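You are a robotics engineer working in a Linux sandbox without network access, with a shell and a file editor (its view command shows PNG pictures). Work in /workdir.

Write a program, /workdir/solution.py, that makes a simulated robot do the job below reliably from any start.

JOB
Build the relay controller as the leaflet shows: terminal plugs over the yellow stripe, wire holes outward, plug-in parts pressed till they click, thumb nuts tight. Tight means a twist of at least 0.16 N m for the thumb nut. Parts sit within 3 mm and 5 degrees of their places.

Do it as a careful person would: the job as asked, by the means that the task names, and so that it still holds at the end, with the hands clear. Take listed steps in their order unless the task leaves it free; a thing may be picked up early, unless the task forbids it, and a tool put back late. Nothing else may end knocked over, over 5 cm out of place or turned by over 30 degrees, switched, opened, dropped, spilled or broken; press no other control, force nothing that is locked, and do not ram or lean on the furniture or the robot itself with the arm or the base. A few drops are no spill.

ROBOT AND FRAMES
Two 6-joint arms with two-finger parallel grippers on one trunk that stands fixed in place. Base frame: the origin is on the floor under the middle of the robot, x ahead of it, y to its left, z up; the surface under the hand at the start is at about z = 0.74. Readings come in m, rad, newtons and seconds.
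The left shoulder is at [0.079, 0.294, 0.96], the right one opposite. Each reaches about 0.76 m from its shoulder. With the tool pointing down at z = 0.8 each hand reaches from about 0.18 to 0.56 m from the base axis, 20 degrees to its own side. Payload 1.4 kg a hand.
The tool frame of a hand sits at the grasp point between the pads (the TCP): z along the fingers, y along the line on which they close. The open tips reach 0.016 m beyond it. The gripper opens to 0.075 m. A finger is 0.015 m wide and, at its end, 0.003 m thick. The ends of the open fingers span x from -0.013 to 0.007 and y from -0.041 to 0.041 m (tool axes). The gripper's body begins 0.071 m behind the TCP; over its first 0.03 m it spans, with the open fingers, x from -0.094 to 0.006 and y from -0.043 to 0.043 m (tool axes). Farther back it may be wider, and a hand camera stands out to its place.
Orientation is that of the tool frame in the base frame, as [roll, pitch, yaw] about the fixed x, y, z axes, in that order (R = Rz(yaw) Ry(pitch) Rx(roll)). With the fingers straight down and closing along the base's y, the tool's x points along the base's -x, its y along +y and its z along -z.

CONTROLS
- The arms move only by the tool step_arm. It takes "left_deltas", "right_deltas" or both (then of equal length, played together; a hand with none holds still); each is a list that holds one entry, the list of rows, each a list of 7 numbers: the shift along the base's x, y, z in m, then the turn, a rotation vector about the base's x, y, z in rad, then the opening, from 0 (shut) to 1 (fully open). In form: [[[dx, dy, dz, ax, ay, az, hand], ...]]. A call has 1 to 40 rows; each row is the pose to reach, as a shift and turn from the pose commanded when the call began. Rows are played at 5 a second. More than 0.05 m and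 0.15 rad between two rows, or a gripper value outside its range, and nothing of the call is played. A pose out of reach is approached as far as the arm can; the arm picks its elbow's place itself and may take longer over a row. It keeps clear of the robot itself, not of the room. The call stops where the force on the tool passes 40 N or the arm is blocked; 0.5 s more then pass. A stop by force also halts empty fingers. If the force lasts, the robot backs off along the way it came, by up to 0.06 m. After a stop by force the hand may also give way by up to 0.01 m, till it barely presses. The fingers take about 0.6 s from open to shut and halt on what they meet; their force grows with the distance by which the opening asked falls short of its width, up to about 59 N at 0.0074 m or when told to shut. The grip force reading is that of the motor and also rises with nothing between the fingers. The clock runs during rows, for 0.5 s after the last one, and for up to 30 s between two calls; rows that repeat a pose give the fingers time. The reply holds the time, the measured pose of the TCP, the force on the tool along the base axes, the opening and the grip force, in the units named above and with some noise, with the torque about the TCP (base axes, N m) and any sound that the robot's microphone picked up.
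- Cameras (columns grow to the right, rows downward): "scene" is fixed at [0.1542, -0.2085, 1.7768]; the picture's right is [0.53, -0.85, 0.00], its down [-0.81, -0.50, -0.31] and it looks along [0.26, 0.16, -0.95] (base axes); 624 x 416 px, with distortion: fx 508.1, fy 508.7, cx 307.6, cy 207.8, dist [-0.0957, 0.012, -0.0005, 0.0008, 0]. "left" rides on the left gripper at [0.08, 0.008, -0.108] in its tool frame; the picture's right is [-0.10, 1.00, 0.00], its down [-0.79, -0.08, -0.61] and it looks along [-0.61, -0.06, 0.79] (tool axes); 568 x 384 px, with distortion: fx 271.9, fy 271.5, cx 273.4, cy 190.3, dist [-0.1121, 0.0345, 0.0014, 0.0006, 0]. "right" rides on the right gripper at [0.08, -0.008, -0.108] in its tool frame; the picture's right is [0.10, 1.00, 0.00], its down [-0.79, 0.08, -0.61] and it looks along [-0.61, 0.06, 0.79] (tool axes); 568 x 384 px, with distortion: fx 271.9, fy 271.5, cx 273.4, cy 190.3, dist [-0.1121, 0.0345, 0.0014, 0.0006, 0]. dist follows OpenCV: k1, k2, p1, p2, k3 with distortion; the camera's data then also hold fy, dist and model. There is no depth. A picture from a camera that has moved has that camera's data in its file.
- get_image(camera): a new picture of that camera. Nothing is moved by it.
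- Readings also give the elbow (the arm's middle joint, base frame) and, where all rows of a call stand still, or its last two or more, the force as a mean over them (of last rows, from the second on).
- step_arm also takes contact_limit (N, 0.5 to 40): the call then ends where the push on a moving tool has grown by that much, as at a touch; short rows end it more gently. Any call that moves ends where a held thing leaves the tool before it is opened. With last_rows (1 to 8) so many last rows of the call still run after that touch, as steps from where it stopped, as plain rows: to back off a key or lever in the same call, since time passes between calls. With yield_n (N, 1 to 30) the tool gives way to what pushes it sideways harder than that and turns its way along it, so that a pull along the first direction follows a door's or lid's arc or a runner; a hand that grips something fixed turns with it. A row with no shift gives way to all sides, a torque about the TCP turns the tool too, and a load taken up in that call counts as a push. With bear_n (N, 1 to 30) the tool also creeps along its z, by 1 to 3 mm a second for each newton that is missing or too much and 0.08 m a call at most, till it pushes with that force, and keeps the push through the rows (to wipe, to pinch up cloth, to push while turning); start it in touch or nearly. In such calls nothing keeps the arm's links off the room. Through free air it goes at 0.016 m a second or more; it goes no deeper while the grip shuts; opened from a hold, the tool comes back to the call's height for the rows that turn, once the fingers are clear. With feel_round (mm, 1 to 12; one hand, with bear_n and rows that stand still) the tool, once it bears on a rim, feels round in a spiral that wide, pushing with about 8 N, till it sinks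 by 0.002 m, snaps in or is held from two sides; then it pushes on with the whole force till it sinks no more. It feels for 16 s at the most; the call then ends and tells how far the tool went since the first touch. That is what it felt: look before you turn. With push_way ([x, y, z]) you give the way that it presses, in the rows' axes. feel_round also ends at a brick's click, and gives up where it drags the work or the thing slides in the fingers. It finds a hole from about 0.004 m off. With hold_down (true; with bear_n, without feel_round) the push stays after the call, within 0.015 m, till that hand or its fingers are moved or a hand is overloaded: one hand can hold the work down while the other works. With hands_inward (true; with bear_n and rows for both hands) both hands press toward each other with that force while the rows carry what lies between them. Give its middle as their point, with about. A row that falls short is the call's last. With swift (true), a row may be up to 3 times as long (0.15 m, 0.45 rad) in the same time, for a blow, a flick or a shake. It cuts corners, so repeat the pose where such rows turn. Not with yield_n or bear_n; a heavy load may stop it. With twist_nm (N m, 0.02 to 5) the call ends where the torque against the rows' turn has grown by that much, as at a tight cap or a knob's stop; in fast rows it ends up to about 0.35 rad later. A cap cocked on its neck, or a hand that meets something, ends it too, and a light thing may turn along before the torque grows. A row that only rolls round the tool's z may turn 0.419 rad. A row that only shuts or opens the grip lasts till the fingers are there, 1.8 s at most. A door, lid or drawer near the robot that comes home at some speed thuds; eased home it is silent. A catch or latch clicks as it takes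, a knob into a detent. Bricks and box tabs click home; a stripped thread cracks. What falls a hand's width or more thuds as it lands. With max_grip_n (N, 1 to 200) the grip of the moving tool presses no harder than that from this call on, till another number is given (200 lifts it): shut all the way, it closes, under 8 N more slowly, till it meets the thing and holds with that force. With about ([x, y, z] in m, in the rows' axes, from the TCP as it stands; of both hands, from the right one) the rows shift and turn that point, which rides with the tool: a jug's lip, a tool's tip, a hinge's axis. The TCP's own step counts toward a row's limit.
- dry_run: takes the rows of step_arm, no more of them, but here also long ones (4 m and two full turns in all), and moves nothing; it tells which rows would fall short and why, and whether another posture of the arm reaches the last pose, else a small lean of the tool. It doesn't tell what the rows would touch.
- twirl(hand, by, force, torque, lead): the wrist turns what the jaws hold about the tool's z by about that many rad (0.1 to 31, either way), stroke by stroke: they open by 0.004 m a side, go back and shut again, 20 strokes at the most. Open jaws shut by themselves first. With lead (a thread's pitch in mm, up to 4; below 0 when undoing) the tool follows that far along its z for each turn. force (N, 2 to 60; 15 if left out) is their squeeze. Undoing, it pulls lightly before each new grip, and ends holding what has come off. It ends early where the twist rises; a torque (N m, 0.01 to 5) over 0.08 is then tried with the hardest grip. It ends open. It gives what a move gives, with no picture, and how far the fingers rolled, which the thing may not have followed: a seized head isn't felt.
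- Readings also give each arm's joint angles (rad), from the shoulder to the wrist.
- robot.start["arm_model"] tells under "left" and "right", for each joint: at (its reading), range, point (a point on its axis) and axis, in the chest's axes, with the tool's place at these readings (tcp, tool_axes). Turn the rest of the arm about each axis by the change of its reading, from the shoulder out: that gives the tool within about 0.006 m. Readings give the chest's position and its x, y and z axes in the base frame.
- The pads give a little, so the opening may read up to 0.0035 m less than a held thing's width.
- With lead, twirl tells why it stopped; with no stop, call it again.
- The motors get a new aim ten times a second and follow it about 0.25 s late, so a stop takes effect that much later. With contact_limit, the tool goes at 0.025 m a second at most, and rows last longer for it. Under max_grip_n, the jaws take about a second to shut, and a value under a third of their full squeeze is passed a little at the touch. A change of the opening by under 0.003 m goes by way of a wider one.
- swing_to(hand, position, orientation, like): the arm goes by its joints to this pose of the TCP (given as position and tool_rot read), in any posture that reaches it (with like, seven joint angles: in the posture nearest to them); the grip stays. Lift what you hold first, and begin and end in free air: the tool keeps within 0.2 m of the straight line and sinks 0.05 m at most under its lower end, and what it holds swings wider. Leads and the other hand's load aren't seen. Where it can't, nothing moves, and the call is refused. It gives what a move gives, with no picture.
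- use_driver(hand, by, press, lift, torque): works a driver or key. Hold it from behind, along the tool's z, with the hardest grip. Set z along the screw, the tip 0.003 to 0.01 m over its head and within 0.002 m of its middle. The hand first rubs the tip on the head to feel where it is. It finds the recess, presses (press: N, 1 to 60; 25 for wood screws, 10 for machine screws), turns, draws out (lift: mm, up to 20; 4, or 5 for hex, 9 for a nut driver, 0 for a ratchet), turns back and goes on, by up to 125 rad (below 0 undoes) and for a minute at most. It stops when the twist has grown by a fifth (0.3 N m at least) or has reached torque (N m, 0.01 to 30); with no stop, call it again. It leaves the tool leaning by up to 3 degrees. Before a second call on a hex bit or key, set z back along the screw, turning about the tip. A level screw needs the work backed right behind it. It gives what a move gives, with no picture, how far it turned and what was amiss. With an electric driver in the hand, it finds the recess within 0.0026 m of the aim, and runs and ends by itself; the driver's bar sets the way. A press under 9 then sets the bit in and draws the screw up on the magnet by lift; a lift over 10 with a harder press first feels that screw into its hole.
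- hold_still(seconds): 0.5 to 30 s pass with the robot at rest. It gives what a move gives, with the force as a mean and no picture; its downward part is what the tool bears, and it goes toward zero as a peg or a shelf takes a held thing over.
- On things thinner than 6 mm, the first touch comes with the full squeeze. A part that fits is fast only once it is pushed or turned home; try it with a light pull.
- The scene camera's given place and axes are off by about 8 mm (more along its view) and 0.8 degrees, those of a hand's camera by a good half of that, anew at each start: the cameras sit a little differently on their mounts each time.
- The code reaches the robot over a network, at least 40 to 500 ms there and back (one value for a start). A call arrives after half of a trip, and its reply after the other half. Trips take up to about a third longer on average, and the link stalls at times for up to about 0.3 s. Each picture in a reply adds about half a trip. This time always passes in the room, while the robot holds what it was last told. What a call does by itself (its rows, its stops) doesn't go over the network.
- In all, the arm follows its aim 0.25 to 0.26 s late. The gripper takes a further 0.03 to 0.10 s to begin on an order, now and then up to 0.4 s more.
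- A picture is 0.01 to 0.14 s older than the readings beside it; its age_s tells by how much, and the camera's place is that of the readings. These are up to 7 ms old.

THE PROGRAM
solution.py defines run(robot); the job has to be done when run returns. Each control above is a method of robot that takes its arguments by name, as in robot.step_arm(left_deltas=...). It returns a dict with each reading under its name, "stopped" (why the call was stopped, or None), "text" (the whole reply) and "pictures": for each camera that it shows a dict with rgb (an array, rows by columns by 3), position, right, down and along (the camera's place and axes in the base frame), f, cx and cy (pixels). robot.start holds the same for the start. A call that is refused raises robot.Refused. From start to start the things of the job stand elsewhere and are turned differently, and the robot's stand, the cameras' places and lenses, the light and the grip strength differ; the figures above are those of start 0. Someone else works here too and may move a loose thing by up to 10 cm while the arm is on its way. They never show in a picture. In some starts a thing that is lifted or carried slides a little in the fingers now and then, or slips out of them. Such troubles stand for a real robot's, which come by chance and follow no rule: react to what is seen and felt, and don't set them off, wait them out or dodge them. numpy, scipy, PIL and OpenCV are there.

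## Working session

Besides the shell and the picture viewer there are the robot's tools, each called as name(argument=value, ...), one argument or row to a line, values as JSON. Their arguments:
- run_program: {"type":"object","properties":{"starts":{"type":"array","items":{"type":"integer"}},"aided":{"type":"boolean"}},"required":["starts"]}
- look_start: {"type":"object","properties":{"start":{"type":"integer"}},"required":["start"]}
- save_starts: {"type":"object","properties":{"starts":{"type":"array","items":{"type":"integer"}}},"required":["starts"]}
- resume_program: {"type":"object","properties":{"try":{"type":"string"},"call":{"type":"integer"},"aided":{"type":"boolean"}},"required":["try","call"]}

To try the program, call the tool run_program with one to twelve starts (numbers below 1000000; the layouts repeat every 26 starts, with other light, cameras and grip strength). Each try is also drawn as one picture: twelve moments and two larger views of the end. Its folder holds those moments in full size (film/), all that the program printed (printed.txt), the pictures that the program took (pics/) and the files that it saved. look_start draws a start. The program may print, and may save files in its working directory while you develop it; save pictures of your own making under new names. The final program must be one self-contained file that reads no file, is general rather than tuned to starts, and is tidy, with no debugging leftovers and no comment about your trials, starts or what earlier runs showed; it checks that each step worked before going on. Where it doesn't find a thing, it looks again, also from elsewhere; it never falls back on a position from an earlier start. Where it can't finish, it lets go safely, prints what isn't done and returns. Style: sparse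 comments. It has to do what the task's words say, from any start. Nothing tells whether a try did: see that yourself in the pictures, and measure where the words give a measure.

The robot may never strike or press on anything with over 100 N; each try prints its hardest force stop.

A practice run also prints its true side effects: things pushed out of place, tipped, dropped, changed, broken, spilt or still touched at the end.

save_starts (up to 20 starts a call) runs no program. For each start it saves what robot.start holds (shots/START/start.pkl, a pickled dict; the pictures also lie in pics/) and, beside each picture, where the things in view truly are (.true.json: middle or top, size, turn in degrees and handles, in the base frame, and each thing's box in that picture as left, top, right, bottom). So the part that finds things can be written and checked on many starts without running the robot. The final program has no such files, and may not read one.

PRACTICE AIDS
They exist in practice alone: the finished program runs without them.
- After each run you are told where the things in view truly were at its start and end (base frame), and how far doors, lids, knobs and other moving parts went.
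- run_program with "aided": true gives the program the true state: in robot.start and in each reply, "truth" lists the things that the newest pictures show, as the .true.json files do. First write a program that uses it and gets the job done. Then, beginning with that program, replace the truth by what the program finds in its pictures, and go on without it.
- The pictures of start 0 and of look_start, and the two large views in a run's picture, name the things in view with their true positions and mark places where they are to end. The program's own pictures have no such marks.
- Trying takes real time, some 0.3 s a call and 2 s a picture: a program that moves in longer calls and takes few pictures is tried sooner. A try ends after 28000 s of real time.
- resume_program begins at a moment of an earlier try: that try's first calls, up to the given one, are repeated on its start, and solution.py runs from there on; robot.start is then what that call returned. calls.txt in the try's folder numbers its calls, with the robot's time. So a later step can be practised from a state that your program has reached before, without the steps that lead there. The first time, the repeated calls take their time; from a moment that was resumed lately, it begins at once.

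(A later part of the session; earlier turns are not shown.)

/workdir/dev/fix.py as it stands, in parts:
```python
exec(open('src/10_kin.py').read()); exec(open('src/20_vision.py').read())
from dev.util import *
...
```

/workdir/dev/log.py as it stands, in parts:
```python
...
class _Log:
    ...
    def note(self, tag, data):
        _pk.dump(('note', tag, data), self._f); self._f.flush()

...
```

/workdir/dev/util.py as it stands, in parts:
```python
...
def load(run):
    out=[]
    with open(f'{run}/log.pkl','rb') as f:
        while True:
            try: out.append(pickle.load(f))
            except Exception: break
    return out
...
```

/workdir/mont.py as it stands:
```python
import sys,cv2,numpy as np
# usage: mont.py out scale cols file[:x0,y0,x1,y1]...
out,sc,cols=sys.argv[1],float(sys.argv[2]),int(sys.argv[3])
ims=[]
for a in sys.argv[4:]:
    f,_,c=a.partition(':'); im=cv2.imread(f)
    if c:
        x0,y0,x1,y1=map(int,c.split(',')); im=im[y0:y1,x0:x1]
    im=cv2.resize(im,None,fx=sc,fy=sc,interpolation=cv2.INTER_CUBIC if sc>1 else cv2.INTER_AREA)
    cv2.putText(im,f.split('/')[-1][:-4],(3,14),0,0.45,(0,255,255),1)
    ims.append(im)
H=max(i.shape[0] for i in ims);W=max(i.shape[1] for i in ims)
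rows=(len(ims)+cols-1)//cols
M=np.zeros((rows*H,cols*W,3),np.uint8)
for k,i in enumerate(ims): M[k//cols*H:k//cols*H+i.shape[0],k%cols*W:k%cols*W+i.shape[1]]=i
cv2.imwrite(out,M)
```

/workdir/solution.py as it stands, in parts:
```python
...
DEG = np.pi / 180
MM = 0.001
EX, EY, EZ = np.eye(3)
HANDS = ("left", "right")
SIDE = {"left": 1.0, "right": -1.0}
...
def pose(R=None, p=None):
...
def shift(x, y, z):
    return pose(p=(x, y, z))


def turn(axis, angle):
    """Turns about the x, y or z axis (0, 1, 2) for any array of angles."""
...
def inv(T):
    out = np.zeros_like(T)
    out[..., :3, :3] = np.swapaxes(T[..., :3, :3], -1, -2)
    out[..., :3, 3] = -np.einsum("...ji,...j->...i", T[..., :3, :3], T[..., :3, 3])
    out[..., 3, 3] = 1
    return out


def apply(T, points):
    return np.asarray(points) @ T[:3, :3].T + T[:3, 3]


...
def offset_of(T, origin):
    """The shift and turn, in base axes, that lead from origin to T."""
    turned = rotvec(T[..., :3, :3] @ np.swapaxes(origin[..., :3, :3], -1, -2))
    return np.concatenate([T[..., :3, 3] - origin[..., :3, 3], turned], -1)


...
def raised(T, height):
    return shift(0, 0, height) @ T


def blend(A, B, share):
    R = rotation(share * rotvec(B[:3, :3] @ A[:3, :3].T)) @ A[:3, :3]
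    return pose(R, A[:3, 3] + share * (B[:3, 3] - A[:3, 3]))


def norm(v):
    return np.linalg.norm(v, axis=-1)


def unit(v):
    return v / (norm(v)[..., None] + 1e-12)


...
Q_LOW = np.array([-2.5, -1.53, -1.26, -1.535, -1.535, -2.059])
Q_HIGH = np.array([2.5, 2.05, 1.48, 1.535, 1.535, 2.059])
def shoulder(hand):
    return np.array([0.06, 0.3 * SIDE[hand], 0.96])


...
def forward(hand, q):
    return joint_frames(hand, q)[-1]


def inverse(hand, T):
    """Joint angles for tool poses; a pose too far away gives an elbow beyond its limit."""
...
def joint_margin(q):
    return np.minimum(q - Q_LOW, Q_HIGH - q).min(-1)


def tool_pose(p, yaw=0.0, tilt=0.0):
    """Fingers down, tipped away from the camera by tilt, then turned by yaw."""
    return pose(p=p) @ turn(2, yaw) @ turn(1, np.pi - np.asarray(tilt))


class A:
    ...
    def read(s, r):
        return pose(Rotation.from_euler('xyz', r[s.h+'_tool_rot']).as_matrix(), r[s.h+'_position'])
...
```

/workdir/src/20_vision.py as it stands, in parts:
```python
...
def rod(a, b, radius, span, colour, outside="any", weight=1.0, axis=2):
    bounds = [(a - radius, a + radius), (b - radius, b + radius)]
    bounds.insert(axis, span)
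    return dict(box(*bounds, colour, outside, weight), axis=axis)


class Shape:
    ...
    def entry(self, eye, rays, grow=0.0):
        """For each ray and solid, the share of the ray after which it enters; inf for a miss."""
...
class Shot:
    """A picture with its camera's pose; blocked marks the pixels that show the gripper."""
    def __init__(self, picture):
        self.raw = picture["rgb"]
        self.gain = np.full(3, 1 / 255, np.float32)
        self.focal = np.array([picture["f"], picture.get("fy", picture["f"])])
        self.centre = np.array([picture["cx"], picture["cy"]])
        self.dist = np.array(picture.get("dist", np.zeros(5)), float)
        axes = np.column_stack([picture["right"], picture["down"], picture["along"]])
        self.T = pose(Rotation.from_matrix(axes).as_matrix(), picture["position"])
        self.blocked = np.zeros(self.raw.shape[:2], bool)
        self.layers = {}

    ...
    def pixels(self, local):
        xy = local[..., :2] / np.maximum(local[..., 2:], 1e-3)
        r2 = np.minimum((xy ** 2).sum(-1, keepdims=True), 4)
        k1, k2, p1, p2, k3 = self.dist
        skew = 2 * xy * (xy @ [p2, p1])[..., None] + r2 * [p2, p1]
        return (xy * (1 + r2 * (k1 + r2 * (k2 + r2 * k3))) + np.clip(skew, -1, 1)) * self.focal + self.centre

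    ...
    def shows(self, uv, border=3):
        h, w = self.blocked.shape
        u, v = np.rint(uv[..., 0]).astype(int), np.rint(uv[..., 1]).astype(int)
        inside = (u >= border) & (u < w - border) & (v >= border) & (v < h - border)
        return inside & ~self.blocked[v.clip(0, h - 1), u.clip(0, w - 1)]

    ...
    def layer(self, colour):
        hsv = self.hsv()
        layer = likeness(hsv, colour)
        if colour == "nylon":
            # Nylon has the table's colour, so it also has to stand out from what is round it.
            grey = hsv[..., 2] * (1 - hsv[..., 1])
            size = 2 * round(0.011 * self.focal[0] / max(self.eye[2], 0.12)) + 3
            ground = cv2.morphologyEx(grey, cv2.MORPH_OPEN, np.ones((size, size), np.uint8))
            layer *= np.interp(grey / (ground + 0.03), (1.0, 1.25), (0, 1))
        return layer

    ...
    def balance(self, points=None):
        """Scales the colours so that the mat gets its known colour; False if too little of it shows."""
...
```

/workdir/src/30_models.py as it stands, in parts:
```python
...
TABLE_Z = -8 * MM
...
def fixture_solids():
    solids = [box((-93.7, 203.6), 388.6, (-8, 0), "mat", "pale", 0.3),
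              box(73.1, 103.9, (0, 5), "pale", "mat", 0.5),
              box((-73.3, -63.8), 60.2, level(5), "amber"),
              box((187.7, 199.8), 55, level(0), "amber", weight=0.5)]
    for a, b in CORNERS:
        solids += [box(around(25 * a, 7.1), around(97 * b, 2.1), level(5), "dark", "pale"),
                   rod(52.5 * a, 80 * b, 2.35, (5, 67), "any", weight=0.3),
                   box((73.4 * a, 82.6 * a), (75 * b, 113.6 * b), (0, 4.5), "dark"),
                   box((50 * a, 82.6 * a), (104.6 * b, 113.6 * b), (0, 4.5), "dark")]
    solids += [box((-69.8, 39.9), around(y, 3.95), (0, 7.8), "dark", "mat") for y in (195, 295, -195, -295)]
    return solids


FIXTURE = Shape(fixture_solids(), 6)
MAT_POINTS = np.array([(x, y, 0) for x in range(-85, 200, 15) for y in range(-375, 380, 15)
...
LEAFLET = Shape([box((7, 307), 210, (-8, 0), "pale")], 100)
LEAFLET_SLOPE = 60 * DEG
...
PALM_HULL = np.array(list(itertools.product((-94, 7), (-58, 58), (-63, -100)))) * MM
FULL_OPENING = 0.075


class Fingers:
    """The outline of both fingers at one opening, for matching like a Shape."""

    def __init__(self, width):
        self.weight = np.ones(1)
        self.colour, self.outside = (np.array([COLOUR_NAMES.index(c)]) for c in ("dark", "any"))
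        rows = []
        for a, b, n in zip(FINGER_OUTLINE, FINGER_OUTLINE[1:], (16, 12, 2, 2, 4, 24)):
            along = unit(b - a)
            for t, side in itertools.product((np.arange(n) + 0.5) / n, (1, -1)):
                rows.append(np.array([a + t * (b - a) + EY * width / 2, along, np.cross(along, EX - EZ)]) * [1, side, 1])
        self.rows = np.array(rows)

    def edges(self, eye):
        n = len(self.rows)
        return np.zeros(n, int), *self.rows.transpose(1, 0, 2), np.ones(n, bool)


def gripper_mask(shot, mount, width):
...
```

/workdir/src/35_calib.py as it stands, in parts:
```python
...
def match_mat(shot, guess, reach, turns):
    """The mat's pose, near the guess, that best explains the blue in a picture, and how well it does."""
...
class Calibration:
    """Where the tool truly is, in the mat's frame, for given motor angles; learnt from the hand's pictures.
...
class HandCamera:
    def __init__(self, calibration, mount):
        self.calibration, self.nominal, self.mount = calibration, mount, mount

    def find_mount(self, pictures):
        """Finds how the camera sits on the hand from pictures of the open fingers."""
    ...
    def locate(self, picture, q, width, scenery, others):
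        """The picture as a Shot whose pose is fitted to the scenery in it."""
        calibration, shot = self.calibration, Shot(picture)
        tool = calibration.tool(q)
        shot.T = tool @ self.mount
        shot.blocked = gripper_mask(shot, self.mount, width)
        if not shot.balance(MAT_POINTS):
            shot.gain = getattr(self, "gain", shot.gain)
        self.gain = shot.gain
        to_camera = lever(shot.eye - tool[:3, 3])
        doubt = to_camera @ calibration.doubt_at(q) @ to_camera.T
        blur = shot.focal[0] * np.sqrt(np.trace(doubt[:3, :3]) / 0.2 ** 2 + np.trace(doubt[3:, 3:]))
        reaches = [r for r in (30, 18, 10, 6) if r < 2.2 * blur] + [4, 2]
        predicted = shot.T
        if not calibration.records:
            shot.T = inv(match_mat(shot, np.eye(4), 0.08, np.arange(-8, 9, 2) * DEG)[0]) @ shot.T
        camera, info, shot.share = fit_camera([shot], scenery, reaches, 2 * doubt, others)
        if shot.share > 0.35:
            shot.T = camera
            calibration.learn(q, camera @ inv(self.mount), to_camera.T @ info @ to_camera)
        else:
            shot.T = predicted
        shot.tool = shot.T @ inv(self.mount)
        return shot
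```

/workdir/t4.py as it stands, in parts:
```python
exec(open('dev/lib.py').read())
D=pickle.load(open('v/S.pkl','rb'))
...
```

View /workdir/v/a.png

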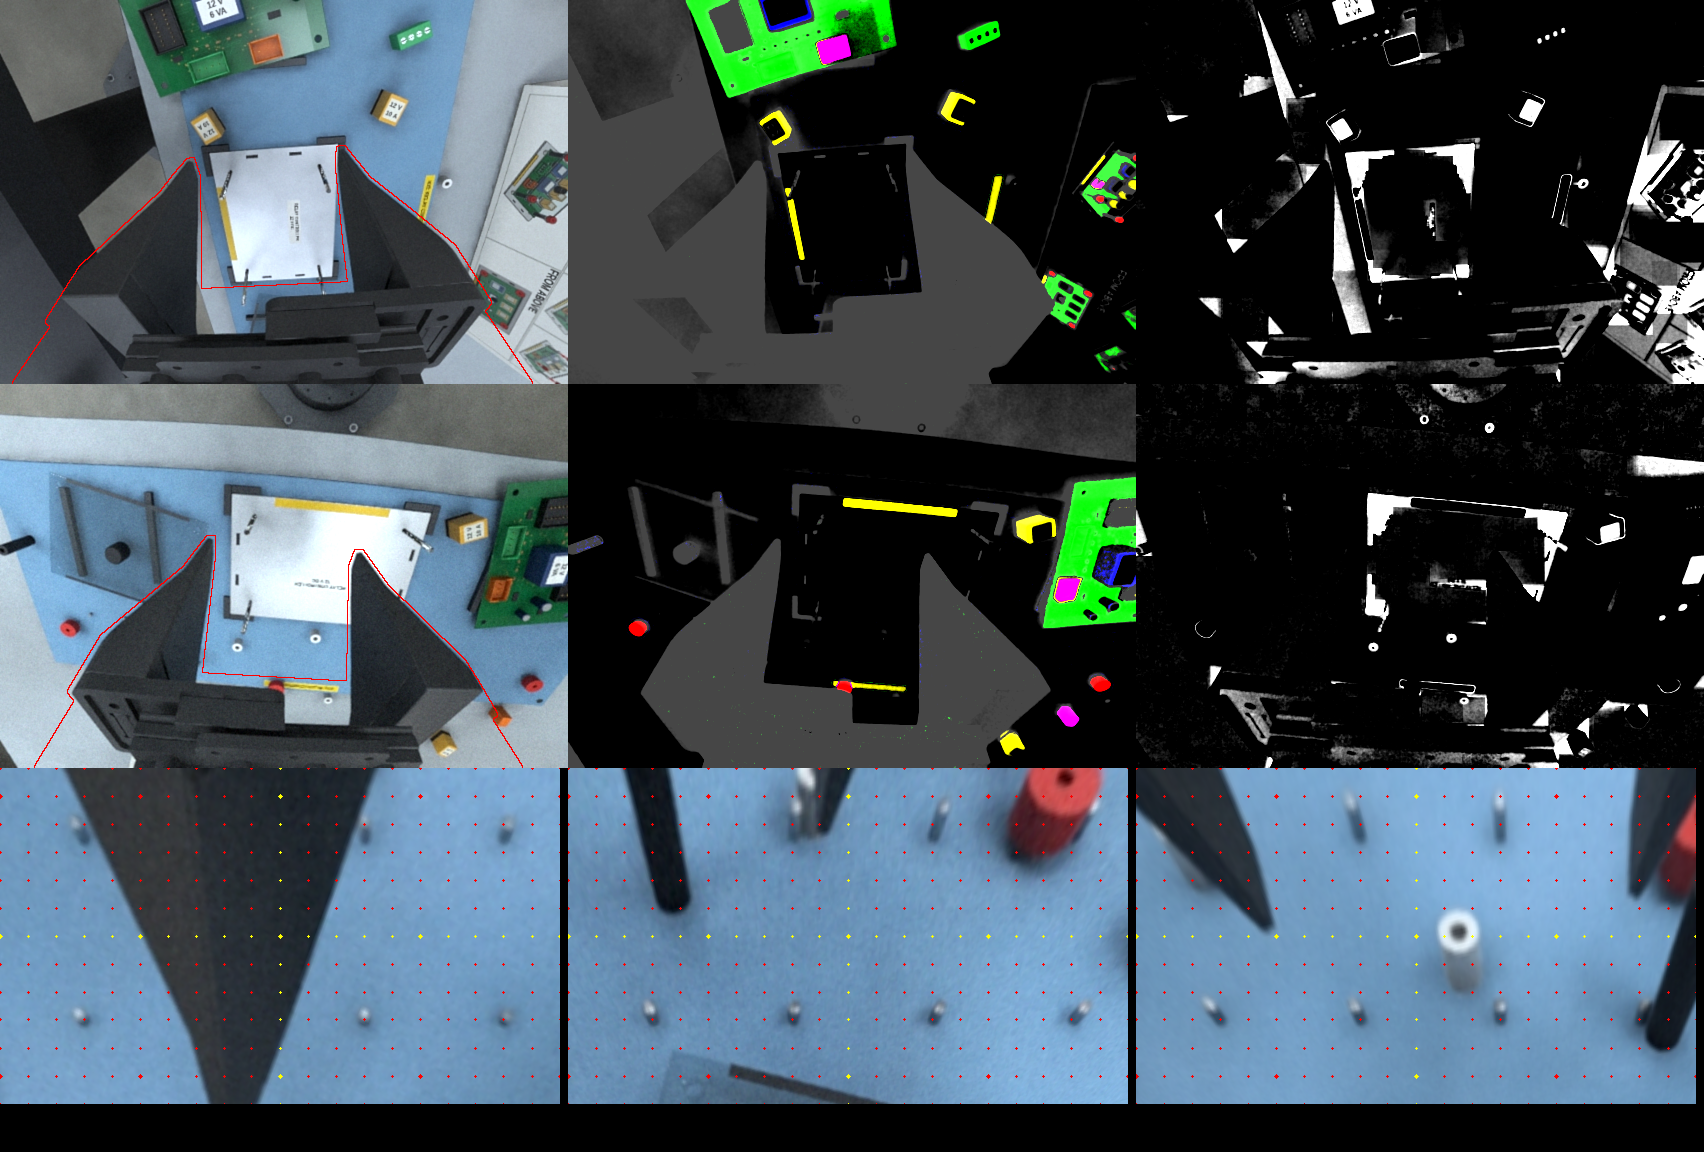

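```bash
cd /workdir && python - <<'E'
s=open('src/20_vision.py').read()
old=s[s.index("            size = 2 * round(0.011"):s.index("            layer *= np.interp(grey")]
s=s.replace(old,'''            size = 2 * round(0.012 * self.focal[0] / max(self.eye[2], 0.12)) + 3
            diagonal = np.eye(size, dtype=np.uint8)
            lines = (diagonal, diagonal[::-1].copy(), np.ones((1, size), np.uint8), np.ones((size, 1), np.uint8))
            ground = np.max([cv2.morphologyEx(grey, cv2.MORPH_OPEN, line) for line in lines], 0)
''')
open('src/20_vision.py','w').write(s)
s=open('src/30_models.py').read()
s=s.replace('''    return solids


FIXTURE''','''    return solids + [rod(x, y, 1.8, (0, 7), "any", weight=0) for x in (100, 165) for y in range(-300, -100, 50)]


FIXTURE''')
s=s.replace('''class Fingers:''','''PINCH = np.array([0, 0, 9]) * MM


def finger_probes():
    points = []
    for z in (15, 11, 6, 0, -7, -15, -24, -34, -46, -58):
        back, thickness = np.interp(z, (-58, 1, 15), (-72, -17, -5)), np.interp(z, (-50, -13, 15), (23, 7.4, 3))
        points += itertools.product(np.linspace(back, 7, 2 + int((7 - back) / 8)), (0, thickness), (z,))
    return np.array(points) * MM


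FINGER_PROBES = finger_probes()
BODY_PROBES = np.vstack([
    list(itertools.product(np.linspace(-94, 7, 9), np.linspace(-48, 48, 9), (-68,))),
    list(itertools.product((-96, -45, 0), (-45, 0, 45), (-100, -135, -170))),
    apply(shift(80, 0, -108) @ turn(1, -38 * DEG), list(itertools.product((-24, 0, 24), (-30, -15, 0, 15, 30), (5, -12, -30))))]) * MM


def gripper_probes(width):
    finger = FINGER_PROBES + EY * width / 2
    return np.vstack([finger, finger * [1, -1, 1], BODY_PROBES])


class Fingers:''',1).replace('FULL_OPENING = 0.075\n\n\nPINCH','FULL_OPENING = 0.075\nPINCH')
s+='''

# ---------------------------------------------------------------- obstacles

class Terrain:
    """The height of whatever stands on the table, on a grid."""

    CELL = 0.002
    ORIGIN = np.array([-0.2, -0.64])
    CELLS = np.array([420, 640])

    def __init__(self, things, ground=None):
        self.heights = np.full(self.CELLS, TABLE_Z, np.float32) if ground is None else ground.heights.copy()
        self.grown = {0: self.heights}
        for shape, T in things:
            self.stamp(shape, T)

    def cells(self, points):
        index = np.clip(np.rint((points[..., :2] - self.ORIGIN) / self.CELL).astype(int), 0, self.CELLS - 1)
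        return index[..., 0], index[..., 1]

    def stamp(self, shape, T):
        rows, columns = self.cells(apply(T, shape.corners))
        index = np.mgrid[rows.min():rows.max() + 1, columns.min():columns.max() + 1].reshape(2, -1).T
        eye = apply(T, shape.centre) + 100 * EZ
        for some in np.array_split(index, 1 + len(index) // 4000):
            rays = np.c_[some * self.CELL + self.ORIGIN, np.zeros(len(some))] - eye
            top = eye[2] * (1 - shape.entry(apply(inv(T), eye), rays @ T[:3, :3]).min(1))
            self.heights[tuple(some.T)] = np.maximum(self.heights[tuple(some.T)], top)

    def height(self, points, margin=0.0):
        n = round(margin / self.CELL)
        if n not in self.grown:
            self.grown[n] = cv2.dilate(self.heights, np.uint8(np.hypot(*np.mgrid[-n:n + 1, -n:n + 1]) < n + 0.5))
        return self.grown[n][self.cells(points)]

    def clearance(self, poses, probes, margin):
        """How far the probes of each pose stay above everything within the margin of them."""
        world = probes @ np.swapaxes(poses[..., :3, :3], -1, -2) + poses[..., None, :3, 3]
        return (world[..., 2] - self.height(world, margin)).min(-1)
'''
open('src/30_models.py','w').write(s)
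s=open('src/35_calib.py').read()
s=s.replace('''        self.calibration, self.nominal, self.mount = calibration, mount, mount
''','''        self.calibration, self.nominal, self.mount = calibration, mount, mount
        self.gain = np.full(3, 1 / 255, np.float32)
''').replace('getattr(self, "gain", shot.gain)','self.gain')
open('src/35_calib.py','w').write(s)
E
cat > src/40_arm.py <<'E'


# ---------------------------------------------------------------- the arms

class Mishap(Exception):
    """A step didn't go as meant."""


class Arm:
    """One arm with its camera. Poses are in the mat's frame, but for aim and reading, which are the motors' own."""

    FRICTION = np.array([5, 13, 10, 7, 6, 7]) * 1e-3
    SHAKE = np.array([2, -1.7, 1.4, -1.15, 0.9, -0.7, 0.5, -0.3, 0])

    def __init__(self, robot, hand, site):
        self.robot, self.hand = robot, hand
        self.take(robot.start)
        self.aim, self.adrift = self.reading, False
        self.opening, self.load, self.trim = FULL_OPENING, np.zeros((0, 3)), np.eye(4)
        self.calibration = Calibration(hand, site)
        picture = robot.start["pictures"][hand]
        self.camera = HandCamera(self.calibration, inv(self.reading) @ Shot(picture).T)
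        self.camera.find_mount([picture])
        self.rest = inverse(hand, tool_pose([0.27, 0.47 * SIDE[hand], 0.98], 0.4 * SIDE[hand]))

    def take(self, reply):
        hand, side = self.hand, SIDE[self.hand]
        self.reading = pose(Rotation.from_euler("xyz", reply[hand + "_tool_rot"]).as_matrix(), reply[hand + "_position"])
        a = reply[hand + "_joint angles"]
        angles = [-side * a[0], a[1], a[3] - np.pi / 2, a[4], side * (a[5] - np.pi / 2), -side * a[6]]
        self.q = (angles + inverse(hand, self.reading)) / 2
        self.width, self.force = reply[hand + "_grip_width"], np.array(reply[hand + "_ft_force"])
        self.text, self.stopped = reply["text"].lower(), reply.get("stopped")

    @property
    def tool(self):
        return self.calibration.tool(self.q) @ self.trim

    def joints(self, T):
        return self.calibration.joints(T @ inv(self.trim))

    def strain(self, T):
        """A cost for tool poses that grows toward the joints' limits; infinite where they can't be reached."""
        q = self.calibration.joints(T)
        camera = (forward(self.hand, q) @ self.camera.mount)[..., :2, 3] - shoulder(self.hand)[:2]
        margin = np.minimum(joint_margin(q), 4 * (norm(camera) - 0.135))
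        return np.where(margin > 0.03, np.interp(margin, (0.03, 0.12, 0.35, 1), (2, 0.6, 0.1, 0)), np.inf)

    def call(self, name, **arguments):
        try:
            self.take(getattr(self.robot, name)(**arguments))
        except self.robot.Refused as refusal:
            raise Mishap(f"the robot refused: {refusal}") from None

    def play(self, poses, **options):
        """Plays poses of the motors' frame as rows."""
        for some in np.array_split(poses, 1 + (len(poses) - 1) // 40):
            rows = np.c_[offset_of(some, self.aim), np.full(len(some), self.opening / FULL_OPENING)]
            self.call("step_arm", **{self.hand + "_deltas": [rows.tolist()]}, **options)
            fell_short = "out of reach" in self.text or "robot's body" in self.text
            if self.stopped or fell_short or "bear_n" in options:
                self.aim, self.adrift = self.reading, True
                return not (self.stopped or fell_short)
            self.aim = some[-1]
        return True

    def follow(self, path, speed=1.0, **options):
        """Follows a path of joint angles, starting and ending gently."""
        poses = forward(self.hand, path)
        steps = offset_of(poses[1:], poses[:-1])
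        way = np.r_[0, np.cumsum(np.maximum(norm(steps[:, :3]) / 0.047, norm(steps[:, 3:]) / 0.142) + 1e-9)]
        for n in itertools.count(1):
            paces = np.minimum(speed, 0.4 * np.minimum(np.arange(n, 0, -1), np.arange(n) + 1.3))
            if paces.sum() >= way[-1]:
                break
        stations = np.cumsum(paces) * way[-1] / paces.sum()
        return self.play(forward(self.hand, np.column_stack([np.interp(stations, way, a) for a in path.T])), **options)

    def lifted(self, q, height):
        """A path straight up, or back from the shoulder where the arm is stretched."""
        n = 1 + int(height / 0.015)
        path = [q]
        for _ in range(n):
            T = forward(self.hand, path[-1])
            up = inverse(self.hand, raised(T, height / n))
            if joint_margin(up) < min(0.03, joint_margin(q)):
                up = path[-1] - np.eye(6)[1] * height / n / norm((T[:3, 3] - shoulder(self.hand))[:2])
            path.append(up)
        return np.array(path)

    def route(self, start, goal, terrain):
        probes = np.vstack([gripper_probes(max(self.width, self.opening)), self.load])
        ends = self.calibration.tool(np.array([start, goal]))[:, 2, 3]
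        for height in np.arange(ends.min(), 0.3 + ends.max(), 0.012):
            up, down = (self.lifted(q, max(height - z, 0)) for q, z in zip((start, goal), ends))
            across = np.linspace(up[-1], down[-1], 2 + int(abs(up[-1] - down[-1]).max() / 0.03))
            if terrain.clearance(self.calibration.tool(across), probes, 0.014).min() > 0.02:
                break
        return np.vstack([up, across, down[::-1]])

    def travel(self, goal, terrain, speed=1.0):
        """Goes to these joint angles over everything that is in the way."""
        if self.adrift:
            self.regain(terrain)
        self.trim = np.eye(4)
        if not self.follow(self.route(inverse(self.hand, self.aim), goal, terrain), speed):
            raise Mishap(f"the {self.hand} arm was held up: {self.stopped}")

    def regain(self, terrain):
        """Rises to free air and sets the aim anew, since a stop leaves it unknown."""
        low = 0.02 - terrain.clearance(self.tool, np.vstack([gripper_probes(self.width), self.load]), 0.01)
        if low > 0:
            self.follow(self.lifted(inverse(self.hand, self.aim), low + 0.008), 0.6)
        q = np.clip(self.q, Q_LOW + 0.04, Q_HIGH - 0.04)
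        T, side = forward(self.hand, q), SIDE[self.hand]
        like = [-side * q[0], q[1], 0, q[2] + np.pi / 2, q[3], side * q[4] + np.pi / 2, -side * q[5]]
        self.call("swing_to", hand=self.hand, position=T[:3, 3].tolist(), like=[float(a) for a in like],
                  orientation=Rotation.from_matrix(T[:3, :3]).as_euler("xyz").tolist())
        self.aim, self.adrift = T, False

    def glide(self, T, speed=0.25, **options):
        """A short straight move, with the aim led by as much as the joints' friction holds them back."""
        start = self.tool
        path = self.joints(np.array([blend(start, T, share) for share in np.linspace(0, 1, 9)]))
        path += 0.75 * np.clip(2 * (path[-1] - path[0]), -self.FRICTION, self.FRICTION)
        path = np.clip(path, Q_LOW + 0.02, Q_HIGH - 0.02)
        return self.follow(np.vstack([inverse(self.hand, self.aim), path]), speed, **options)

    def settle(self, T):
        """Comes to rest at a pose close by, shaking the friction out of the joints."""
        path = np.clip(self.joints(T) + self.SHAKE[:, None] * self.FRICTION, Q_LOW + 0.02, Q_HIGH - 0.02)
        return self.play(forward(self.hand, path))

    def grip(self, opening, **options):
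        self.opening = min(opening, FULL_OPENING)
        return self.play(np.array([self.aim] * 2), **options)

    def picture(self):
        return self.robot.get_image(camera=self.hand)["pictures"][self.hand]
E
cat > dev/e3.py <<'E'

import os
AREA = np.array([(x, y, 0.005) for x in np.arange(-0.13, 0.38, 0.035) for y in np.arange(-0.51, 0.52, 0.035)])

class Outlooks:
    """The postures from which an arm can look over the table."""

    def __init__(self, arm, terrain):
        side = SIDE[arm.hand]
        bearing, out, z, roll, tilt = (a.ravel() for a in np.meshgrid(
            np.arange(-70, 41, 11) * DEG * side, np.arange(0.24, 0.62, 0.05), (0.865, 0.95),
            np.arange(-105, 106, 30) * DEG, np.array([-20, 0, 25]) * DEG))
        T = tool_pose(np.zeros(3), bearing + roll, tilt)
        T[:, :3, 3] = np.c_[out * np.cos(bearing), out * np.sin(bearing), z] + shoulder(arm.hand) * [1, 1, 0]
        T = inv(arm.calibration.site) @ T
        T = T[arm.strain(T) < 1.2]
        T = T[terrain.clearance(T, gripper_probes(FULL_OPENING)[::7], 0.03) > 0.03]
        self.q, self.cameras = arm.calibration.joints(T), T @ arm.camera.mount
        self.frame = Shot(arm.robot.start["pictures"][arm.hand])
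        self.frame.blocked = ndimage.maximum_filter(gripper_mask(self.frame, arm.camera.mount, FULL_OPENING), 31)

    def quality(self, points):
        out = np.zeros((len(self.q), len(points)), np.float32)
        for k, point in enumerate(points):
            ray = point - self.cameras[:, :3, 3]
            uv = self.frame.pixels(np.einsum("ni,nij->nj", ray, self.cameras[:, :3, :3]))
            out[:, k] = (self.frame.shows(uv, 18) * np.interp(norm(ray), (0.15, 0.33, 0.65), (1, 0.8, 0))
                         * np.interp(-unit(ray)[:, 2], (0.4, 0.65), (0, 1)))
        return out

def run(robot):
    st = int(os.getcwd().split('start')[-1])
    scene = Shot(robot.start["pictures"]["scene"]); scene.balance()
    site, score = match_mat(scene, shift(.38, 0, .748), 0.25, np.arange(-10, 11, 2) * DEG)
    arms = [Arm(robot, h, site) for h in HANDS]
    scenery = [(FIXTURE, np.eye(4))]
    terrain = Terrain(scenery + [(LEAFLET, shift(0.25, y, TABLE_Z) @ turn(1, -LEAFLET_SLOPE)) for y in (-.06, .08)])
    for arm in arms:
        arm.camera.locate(robot.start["pictures"][arm.hand], arm.q, arm.width, scenery, [])
        arm.travel(arm.rest, terrain)
    robot.get_image(camera='scene')
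    if st == 26:
        rng = np.random.default_rng(0); arm = arms[0]; res = []
        while len(res) < 400:
            b, r = rng.uniform(-1.3, 0.6), rng.uniform(0.14, 0.36)
            T = tool_pose([0.06+r*np.cos(b), 0.3+r*np.sin(b), rng.uniform(0.755, 0.87)], b+rng.uniform(-2, 2), rng.uniform(-40, 45)*DEG)
            if joint_margin(inverse('left', T)) < 0.04: continue
            Ts = forward('left', np.linspace(arm.rest, inverse('left', T), 3)[1:])
            t = robot._r.dry_run(left_deltas=[np.c_[offset_of(Ts, arm.aim), [1, 1]].tolist()])['text']; res.append((T, t))
        robot.note('dry', res); return
    outlooks = [Outlooks(arm, terrain) for arm in arms]
    area = AREA[(AREA[:, 0] < 0.3) | (abs(AREA[:, 1]) > 0.15)]
    Q = [o.quality(area) for o in outlooks]; need = np.ones(len(area)); chosen = [[], []]
    for i in range(16):
        gains = Q[i % 2] @ need; k = gains.argmax(); chosen[i % 2].append(outlooks[i % 2].q[k]); need *= 1 - 0.75*Q[i % 2][k]
        Q[i % 2][abs(outlooks[i % 2].q - outlooks[i % 2].q[k]).max(1) < 0.4] = 0
    print(len(Q[0]), need.mean(), need.max())
    for arm, qs in zip(arms, chosen):
        for q in sorted(qs, key=lambda q: q[5]):
            arm.travel(q, terrain); s = arm.camera.locate(arm.picture(), arm.q, arm.width, scenery, []); print('%.2f' % s.share, end=' ')
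        arm.travel(arm.rest, terrain)
E
cat src/*.py dev/e3.py dev/log.py > solution.py && python -c "
import time;t=time.time()
exec(open('solution.py').read()); print(time.time()-t); t=time.time(); T=Terrain([(FIXTURE,np.eye(4))]); print(time.time()-t,len(gripper_probes(.05)))"
```

```text
0.3869929313659668
0.22272992134094238 405
```

run_program(
  starts=[0,26],
)

```text
start 0: the program ran to its end; ended at 48 s after 37 calls; force stops 0; side effects: none; picture: runs/006_start0/film.png
truly, at the start (base frame, m): short spacer middle [0.463, -0.242, 0.754], turned 123.0 degrees; long spacer middle [0.238, -0.048, 0.759], turned -54.0 degrees; short spacer middle [0.499, -0.149, 0.754], turned -11.0 degrees; long spacer middle [0.442, -0.313, 0.767], turned -42.0 degrees; short spacer middle [0.539, -0.111, 0.754], turned 79.0 degrees; long spacer middle [0.243, -0.197, 0.759], turned -44.0 degrees; short spacer middle [0.565, -0.162, 0.746], turned -2.0 degrees; long spacer middle [0.608, -0.339, 0.759], turned -75.0 degrees; main board middle [0.381, 0.374, 0.761], turned 174.0 degrees; clear cover middle [0.332, -0.25, 0.767], turned -90.0 degrees; plug-in relay middle [0.677, 0.229, 0.755], turned 83.0 degrees; plug-in relay middle [0.457, 0.206, 0.763], turned -5.0 degrees; plug-in relay middle [0.574, 0.088, 0.75], turned 0.0 degrees; green terminal plug middle [0.484, 0.078, 0.758], turned -27.0 degrees; orange terminal plug middle [0.533, -0.058, 0.758], turned -33.0 degrees; processor module middle [0.624, 0.273, 0.749], turned -14.0 degrees
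truly, at the end (base frame, m): short spacer middle [0.463, -0.242, 0.754], turned 123.0 degrees; long spacer middle [0.238, -0.048, 0.759], turned -54.0 degrees; short spacer middle [0.499, -0.149, 0.754], turned -11.0 degrees; long spacer middle [0.442, -0.313, 0.767], turned -42.0 degrees; short spacer middle [0.539, -0.111, 0.754], turned 79.0 degrees; long spacer middle [0.243, -0.197, 0.759], turned -44.0 degrees; short spacer middle [0.565, -0.162, 0.746], turned -2.0 degrees; long spacer middle [0.608, -0.339, 0.759], turned -75.0 degrees; main board middle [0.381, 0.374, 0.761], turned 174.0 degrees; clear cover middle [0.332, -0.25, 0.767], turned -90.0 degrees; plug-in relay middle [0.677, 0.229, 0.755], turned 83.0 degrees; plug-in relay middle [0.457, 0.206, 0.763], turned -5.0 degrees; plug-in relay middle [0.574, 0.088, 0.75], turned 0.0 degrees; green terminal plug middle [0.484, 0.078, 0.758], turned -27.0 degrees; orange terminal plug middle [0.533, -0.058, 0.758], turned -33.0 degrees; processor module middle [0.624, 0.273, 0.749], turned -14.0 degrees
wall start 11:52:51
2327 0.08325804046701571 0.5044100880622864
0.64 0.70 0.71 0.74 0.72 0.37 0.80 0.59 0.66 0.48 0.67 0.67 0.67 0.69 0.68 0.77 wall total 39 in calls 37 cpu 2

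start 26: the program ran to its end; ended at 24 s after 403 calls; force stops 0; side effects: none; picture: runs/006_start26/film.png
truly, at the start (base frame, m): short spacer middle [0.463, -0.242, 0.754], turned 123.0 degrees; long spacer middle [0.238, -0.048, 0.759], turned -54.0 degrees; short spacer middle [0.499, -0.149, 0.754], turned -11.0 degrees; long spacer middle [0.442, -0.313, 0.767], turned -42.0 degrees; short spacer middle [0.539, -0.111, 0.754], turned 79.0 degrees; long spacer middle [0.243, -0.197, 0.759], turned -44.0 degrees; short spacer middle [0.565, -0.162, 0.746], turned -2.0 degrees; long spacer middle [0.608, -0.339, 0.759], turned -75.0 degrees; main board middle [0.381, 0.374, 0.761], turned 174.0 degrees; clear cover middle [0.332, -0.25, 0.767], turned -90.0 degrees; plug-in relay middle [0.677, 0.229, 0.755], turned 83.0 degrees; plug-in relay middle [0.457, 0.206, 0.763], turned -5.0 degrees; plug-in relay middle [0.574, 0.088, 0.75], turned 0.0 degrees; green terminal plug middle [0.484, 0.078, 0.758], turned -27.0 degrees; orange terminal plug middle [0.533, -0.058, 0.758], turned -33.0 degrees; processor module middle [0.624, 0.273, 0.749], turned -14.0 degrees
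truly, at the end (base frame, m): short spacer middle [0.463, -0.242, 0.754], turned 123.0 degrees; long spacer middle [0.238, -0.048, 0.759], turned -54.0 degrees; short spacer middle [0.499, -0.149, 0.754], turned -11.0 degrees; long spacer middle [0.442, -0.313, 0.767], turned -42.0 degrees; short spacer middle [0.539, -0.111, 0.754], turned 79.0 degrees; long spacer middle [0.243, -0.197, 0.759], turned -44.0 degrees; short spacer middle [0.565, -0.162, 0.746], turned -2.0 degrees; long spacer middle [0.608, -0.339, 0.759], turned -75.0 degrees; main board middle [0.381, 0.374, 0.761], turned 174.0 degrees; clear cover middle [0.332, -0.25, 0.767], turned -90.0 degrees; plug-in relay middle [0.677, 0.229, 0.755], turned 83.0 degrees; plug-in relay middle [0.457, 0.206, 0.763], turned -5.0 degrees; plug-in relay middle [0.574, 0.088, 0.75], turned 0.0 degrees; green terminal plug middle [0.484, 0.078, 0.758], turned -27.0 degrees; orange terminal plug middle [0.533, -0.058, 0.758], turned -33.0 degrees; processor module middle [0.624, 0.273, 0.749], turned -14.0 degrees
wall start 11:52:52
wall total 47 in calls 3 cpu 2
```

```bash
cd /workdir && cat > t5.py <<'E'
exec(open('dev/lib.py').read())
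import re,collections
L=load('runs/006_start26'); res=[r for n,kw,r in L if n=='note' and kw=='dry'][0]
C=collections.Counter(re.sub(r'[-\d.]+','#',t)[:170] for T,t in res)
for k,v in C.most_common(6): print(v,k)
bad=np.array(['short' in t for T,t in res]); Ts=np.array([T for T,t in res]); q=inverse('left',Ts)
cam=(Ts@shift(.08,.008,-.108))[:,:3,3]-shoulder('left')
print(np.round(np.c_[Ts[:,:3,3]-shoulder('left'),cam,norm(cam[:,:2]),q][bad],2)[:30])
print(np.sort(norm(cam[~bad,:2]))[:12])
E
python t5.py; python mont.py v/a.png 0.8 4 $(ls runs/006_start0/pics/*t.png | tail -16)
```

```text
280 every row is in reach
79 left hand would fall short: row # (row #: the arm would meet the robot's body; short by # m and # rad; no clear posture reaches the last pose from here)
34 left hand would fall short: row # (row #: the arm would meet the robot's body; short by # m and # rad; no clear posture reaches the last pose from here; it does with the 
4 left hand would fall short: row # (row #: joint # at its end (# is at the shoulder); short by # m and # rad; no clear posture reaches the last pose from here)
1 left hand would fall short: row # (row #: joint # at its end (# is at the shoulder); short by # m and # rad; no clear posture reaches the last pose from here; it does wit
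1 left hand would fall short: row # (row #: joint # at its end (# is at the shoulder); short by # m and # rad; another posture of the arm reaches the last pose)
[[ 0.05 -0.16 -0.13 -0.02 -0.09 -0.04  0.09 -1.22 -0.27  1.09  0.57  0.11 -0.55]
 [ 0.13 -0.2  -0.11  0.13 -0.21  0.02  0.25 -1.38  0.58  0.35  1.14  0.39  0.61]
 [ 0.14  0.06 -0.11  0.01  0.06 -0.06  0.06  0.57 -0.82  1.3   0.61 -0.24  0.43]
 [ 0.06 -0.21 -0.2   0.03 -0.18 -0.07  0.18 -1.11  0.58  0.58  0.68 -0.12 -0.42]
 [ 0.18  0.06 -0.19  0.12 -0.03 -0.12  0.12  0.27  0.01  1.22  0.07  0.24 -0.71]
 [ 0.13 -0.19 -0.1   0.06 -0.12 -0.01  0.13 -0.97 -0.04  0.77  0.68  0.04 -0.23]
 [ 0.14 -0.03 -0.12  0.14 -0.13 -0.02  0.19 -0.12 -0.41  1.11  0.91  0.17 -1.82]
 [ 0.14 -0.12 -0.13  0.18 -0.03 -0.03  0.18 -0.78 -0.17  1.01  0.66 -0.14  1.13]
 [ 0.13 -0.08 -0.15  0.09 -0.02 -0.04  0.09 -0.63  0.06  0.96  0.62  0.01  0.21]
 [ 0.13 -0.19 -0.12  0.1  -0.09 -0.03  0.14 -0.99 -0.01  0.83  0.58 -0.04  0.23]
 [ 0.15 -0.26 -0.17  0.24 -0.17 -0.13  0.29 -0.88  0.34  0.72  0.41 -0.57  1.39]
 [ 0.14 -0.11 -0.13  0.13 -0.06 -0.01  0.14 -0.84  0.18  0.75  0.83  0.08  0.38]
 [ 0.09 -0.28 -0.12  0.01 -0.21 -0.03  0.21 -1.26  0.22  0.58  0.59  0.11 -0.56]
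 [ 0.08 -0.26 -0.18  0.06 -0.26 -0.05  0.26 -0.79  0.49  0.84  0.33 -0.53 -1.41]
 [ 0.06 -0.17 -0.1   0.17 -0.11 -0.05  0.2  -0.93 -0.24  0.95  0.9  -0.56  1.65]
 [ 0.21 -0.27 -0.19  0.27 -0.27 -0.07  0.38 -1.14  0.55  0.56  0.42  0.22  1.76]
 [ 0.1  -0.12 -0.14  0.11 -0.12 -0.01  0.16 -1.44  0.4   0.79  0.86  0.36  0.59]
 [ 0.2  -0.18 -0.19  0.27 -0.15 -0.08  0.31 -0.93  0.31  0.86  0.39  0.05  1.75]
 [ 0.14 -0.19 -0.15  0.21 -0.09 -0.08  0.23 -0.78  0.04  0.93  0.5  -0.45  1.34]
 [ 0.11 -0.17 -0.12  0.02 -0.08 -0.08  0.08 -1.14 -0.56  1.31  0.22  0.23 -0.32]
 [ 0.08 -0.29 -0.13  0.   -0.21 -0.05  0.21 -1.31  0.17  0.68  0.46  0.19 -0.62]
 [ 0.16 -0.03 -0.13  0.18 -0.01  0.    0.19 -0.87 -0.09  1.15  0.64  0.41  1.26]
 [ 0.16 -0.24 -0.16  0.06 -0.31 -0.1   0.32 -1.08  0.36  0.61  0.68  0.41 -1.77]
 [ 0.09 -0.17 -0.11  0.06 -0.05 -0.07  0.08 -1.   -0.62  1.28  0.32 -0.16  0.23]
 [ 0.09 -0.27 -0.18  0.03 -0.17 -0.12  0.17 -1.29  0.19  0.99 -0.07  0.16 -0.31]
 [ 0.1  -0.16 -0.15  0.   -0.19 -0.07  0.19 -1.02 -0.08  1.06  0.55  0.26 -1.41]
 [ 0.13 -0.24 -0.17  0.14 -0.21 -0.04  0.26 -1.19  0.81  0.1   1.08  0.14  0.3 ]
 [ 0.19 -0.19 -0.13  0.19 -0.19  0.    0.27 -1.17  0.66  0.3   1.08  0.46  0.71]
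 [ 0.13 -0.11 -0.09  0.1  -0.15  0.03  0.18 -0.21 -0.16  0.94  0.89 -0.25 -1.18]
 [ 0.17 -0.22 -0.2   0.19 -0.21 -0.07  0.28 -1.3   0.64  0.61  0.52  0.42  1.12]]
[0.0667 0.0717 0.0799 0.085  0.092  0.0932 0.0994 0.101  0.1017 0.1041 0.1049 0.1065]
```

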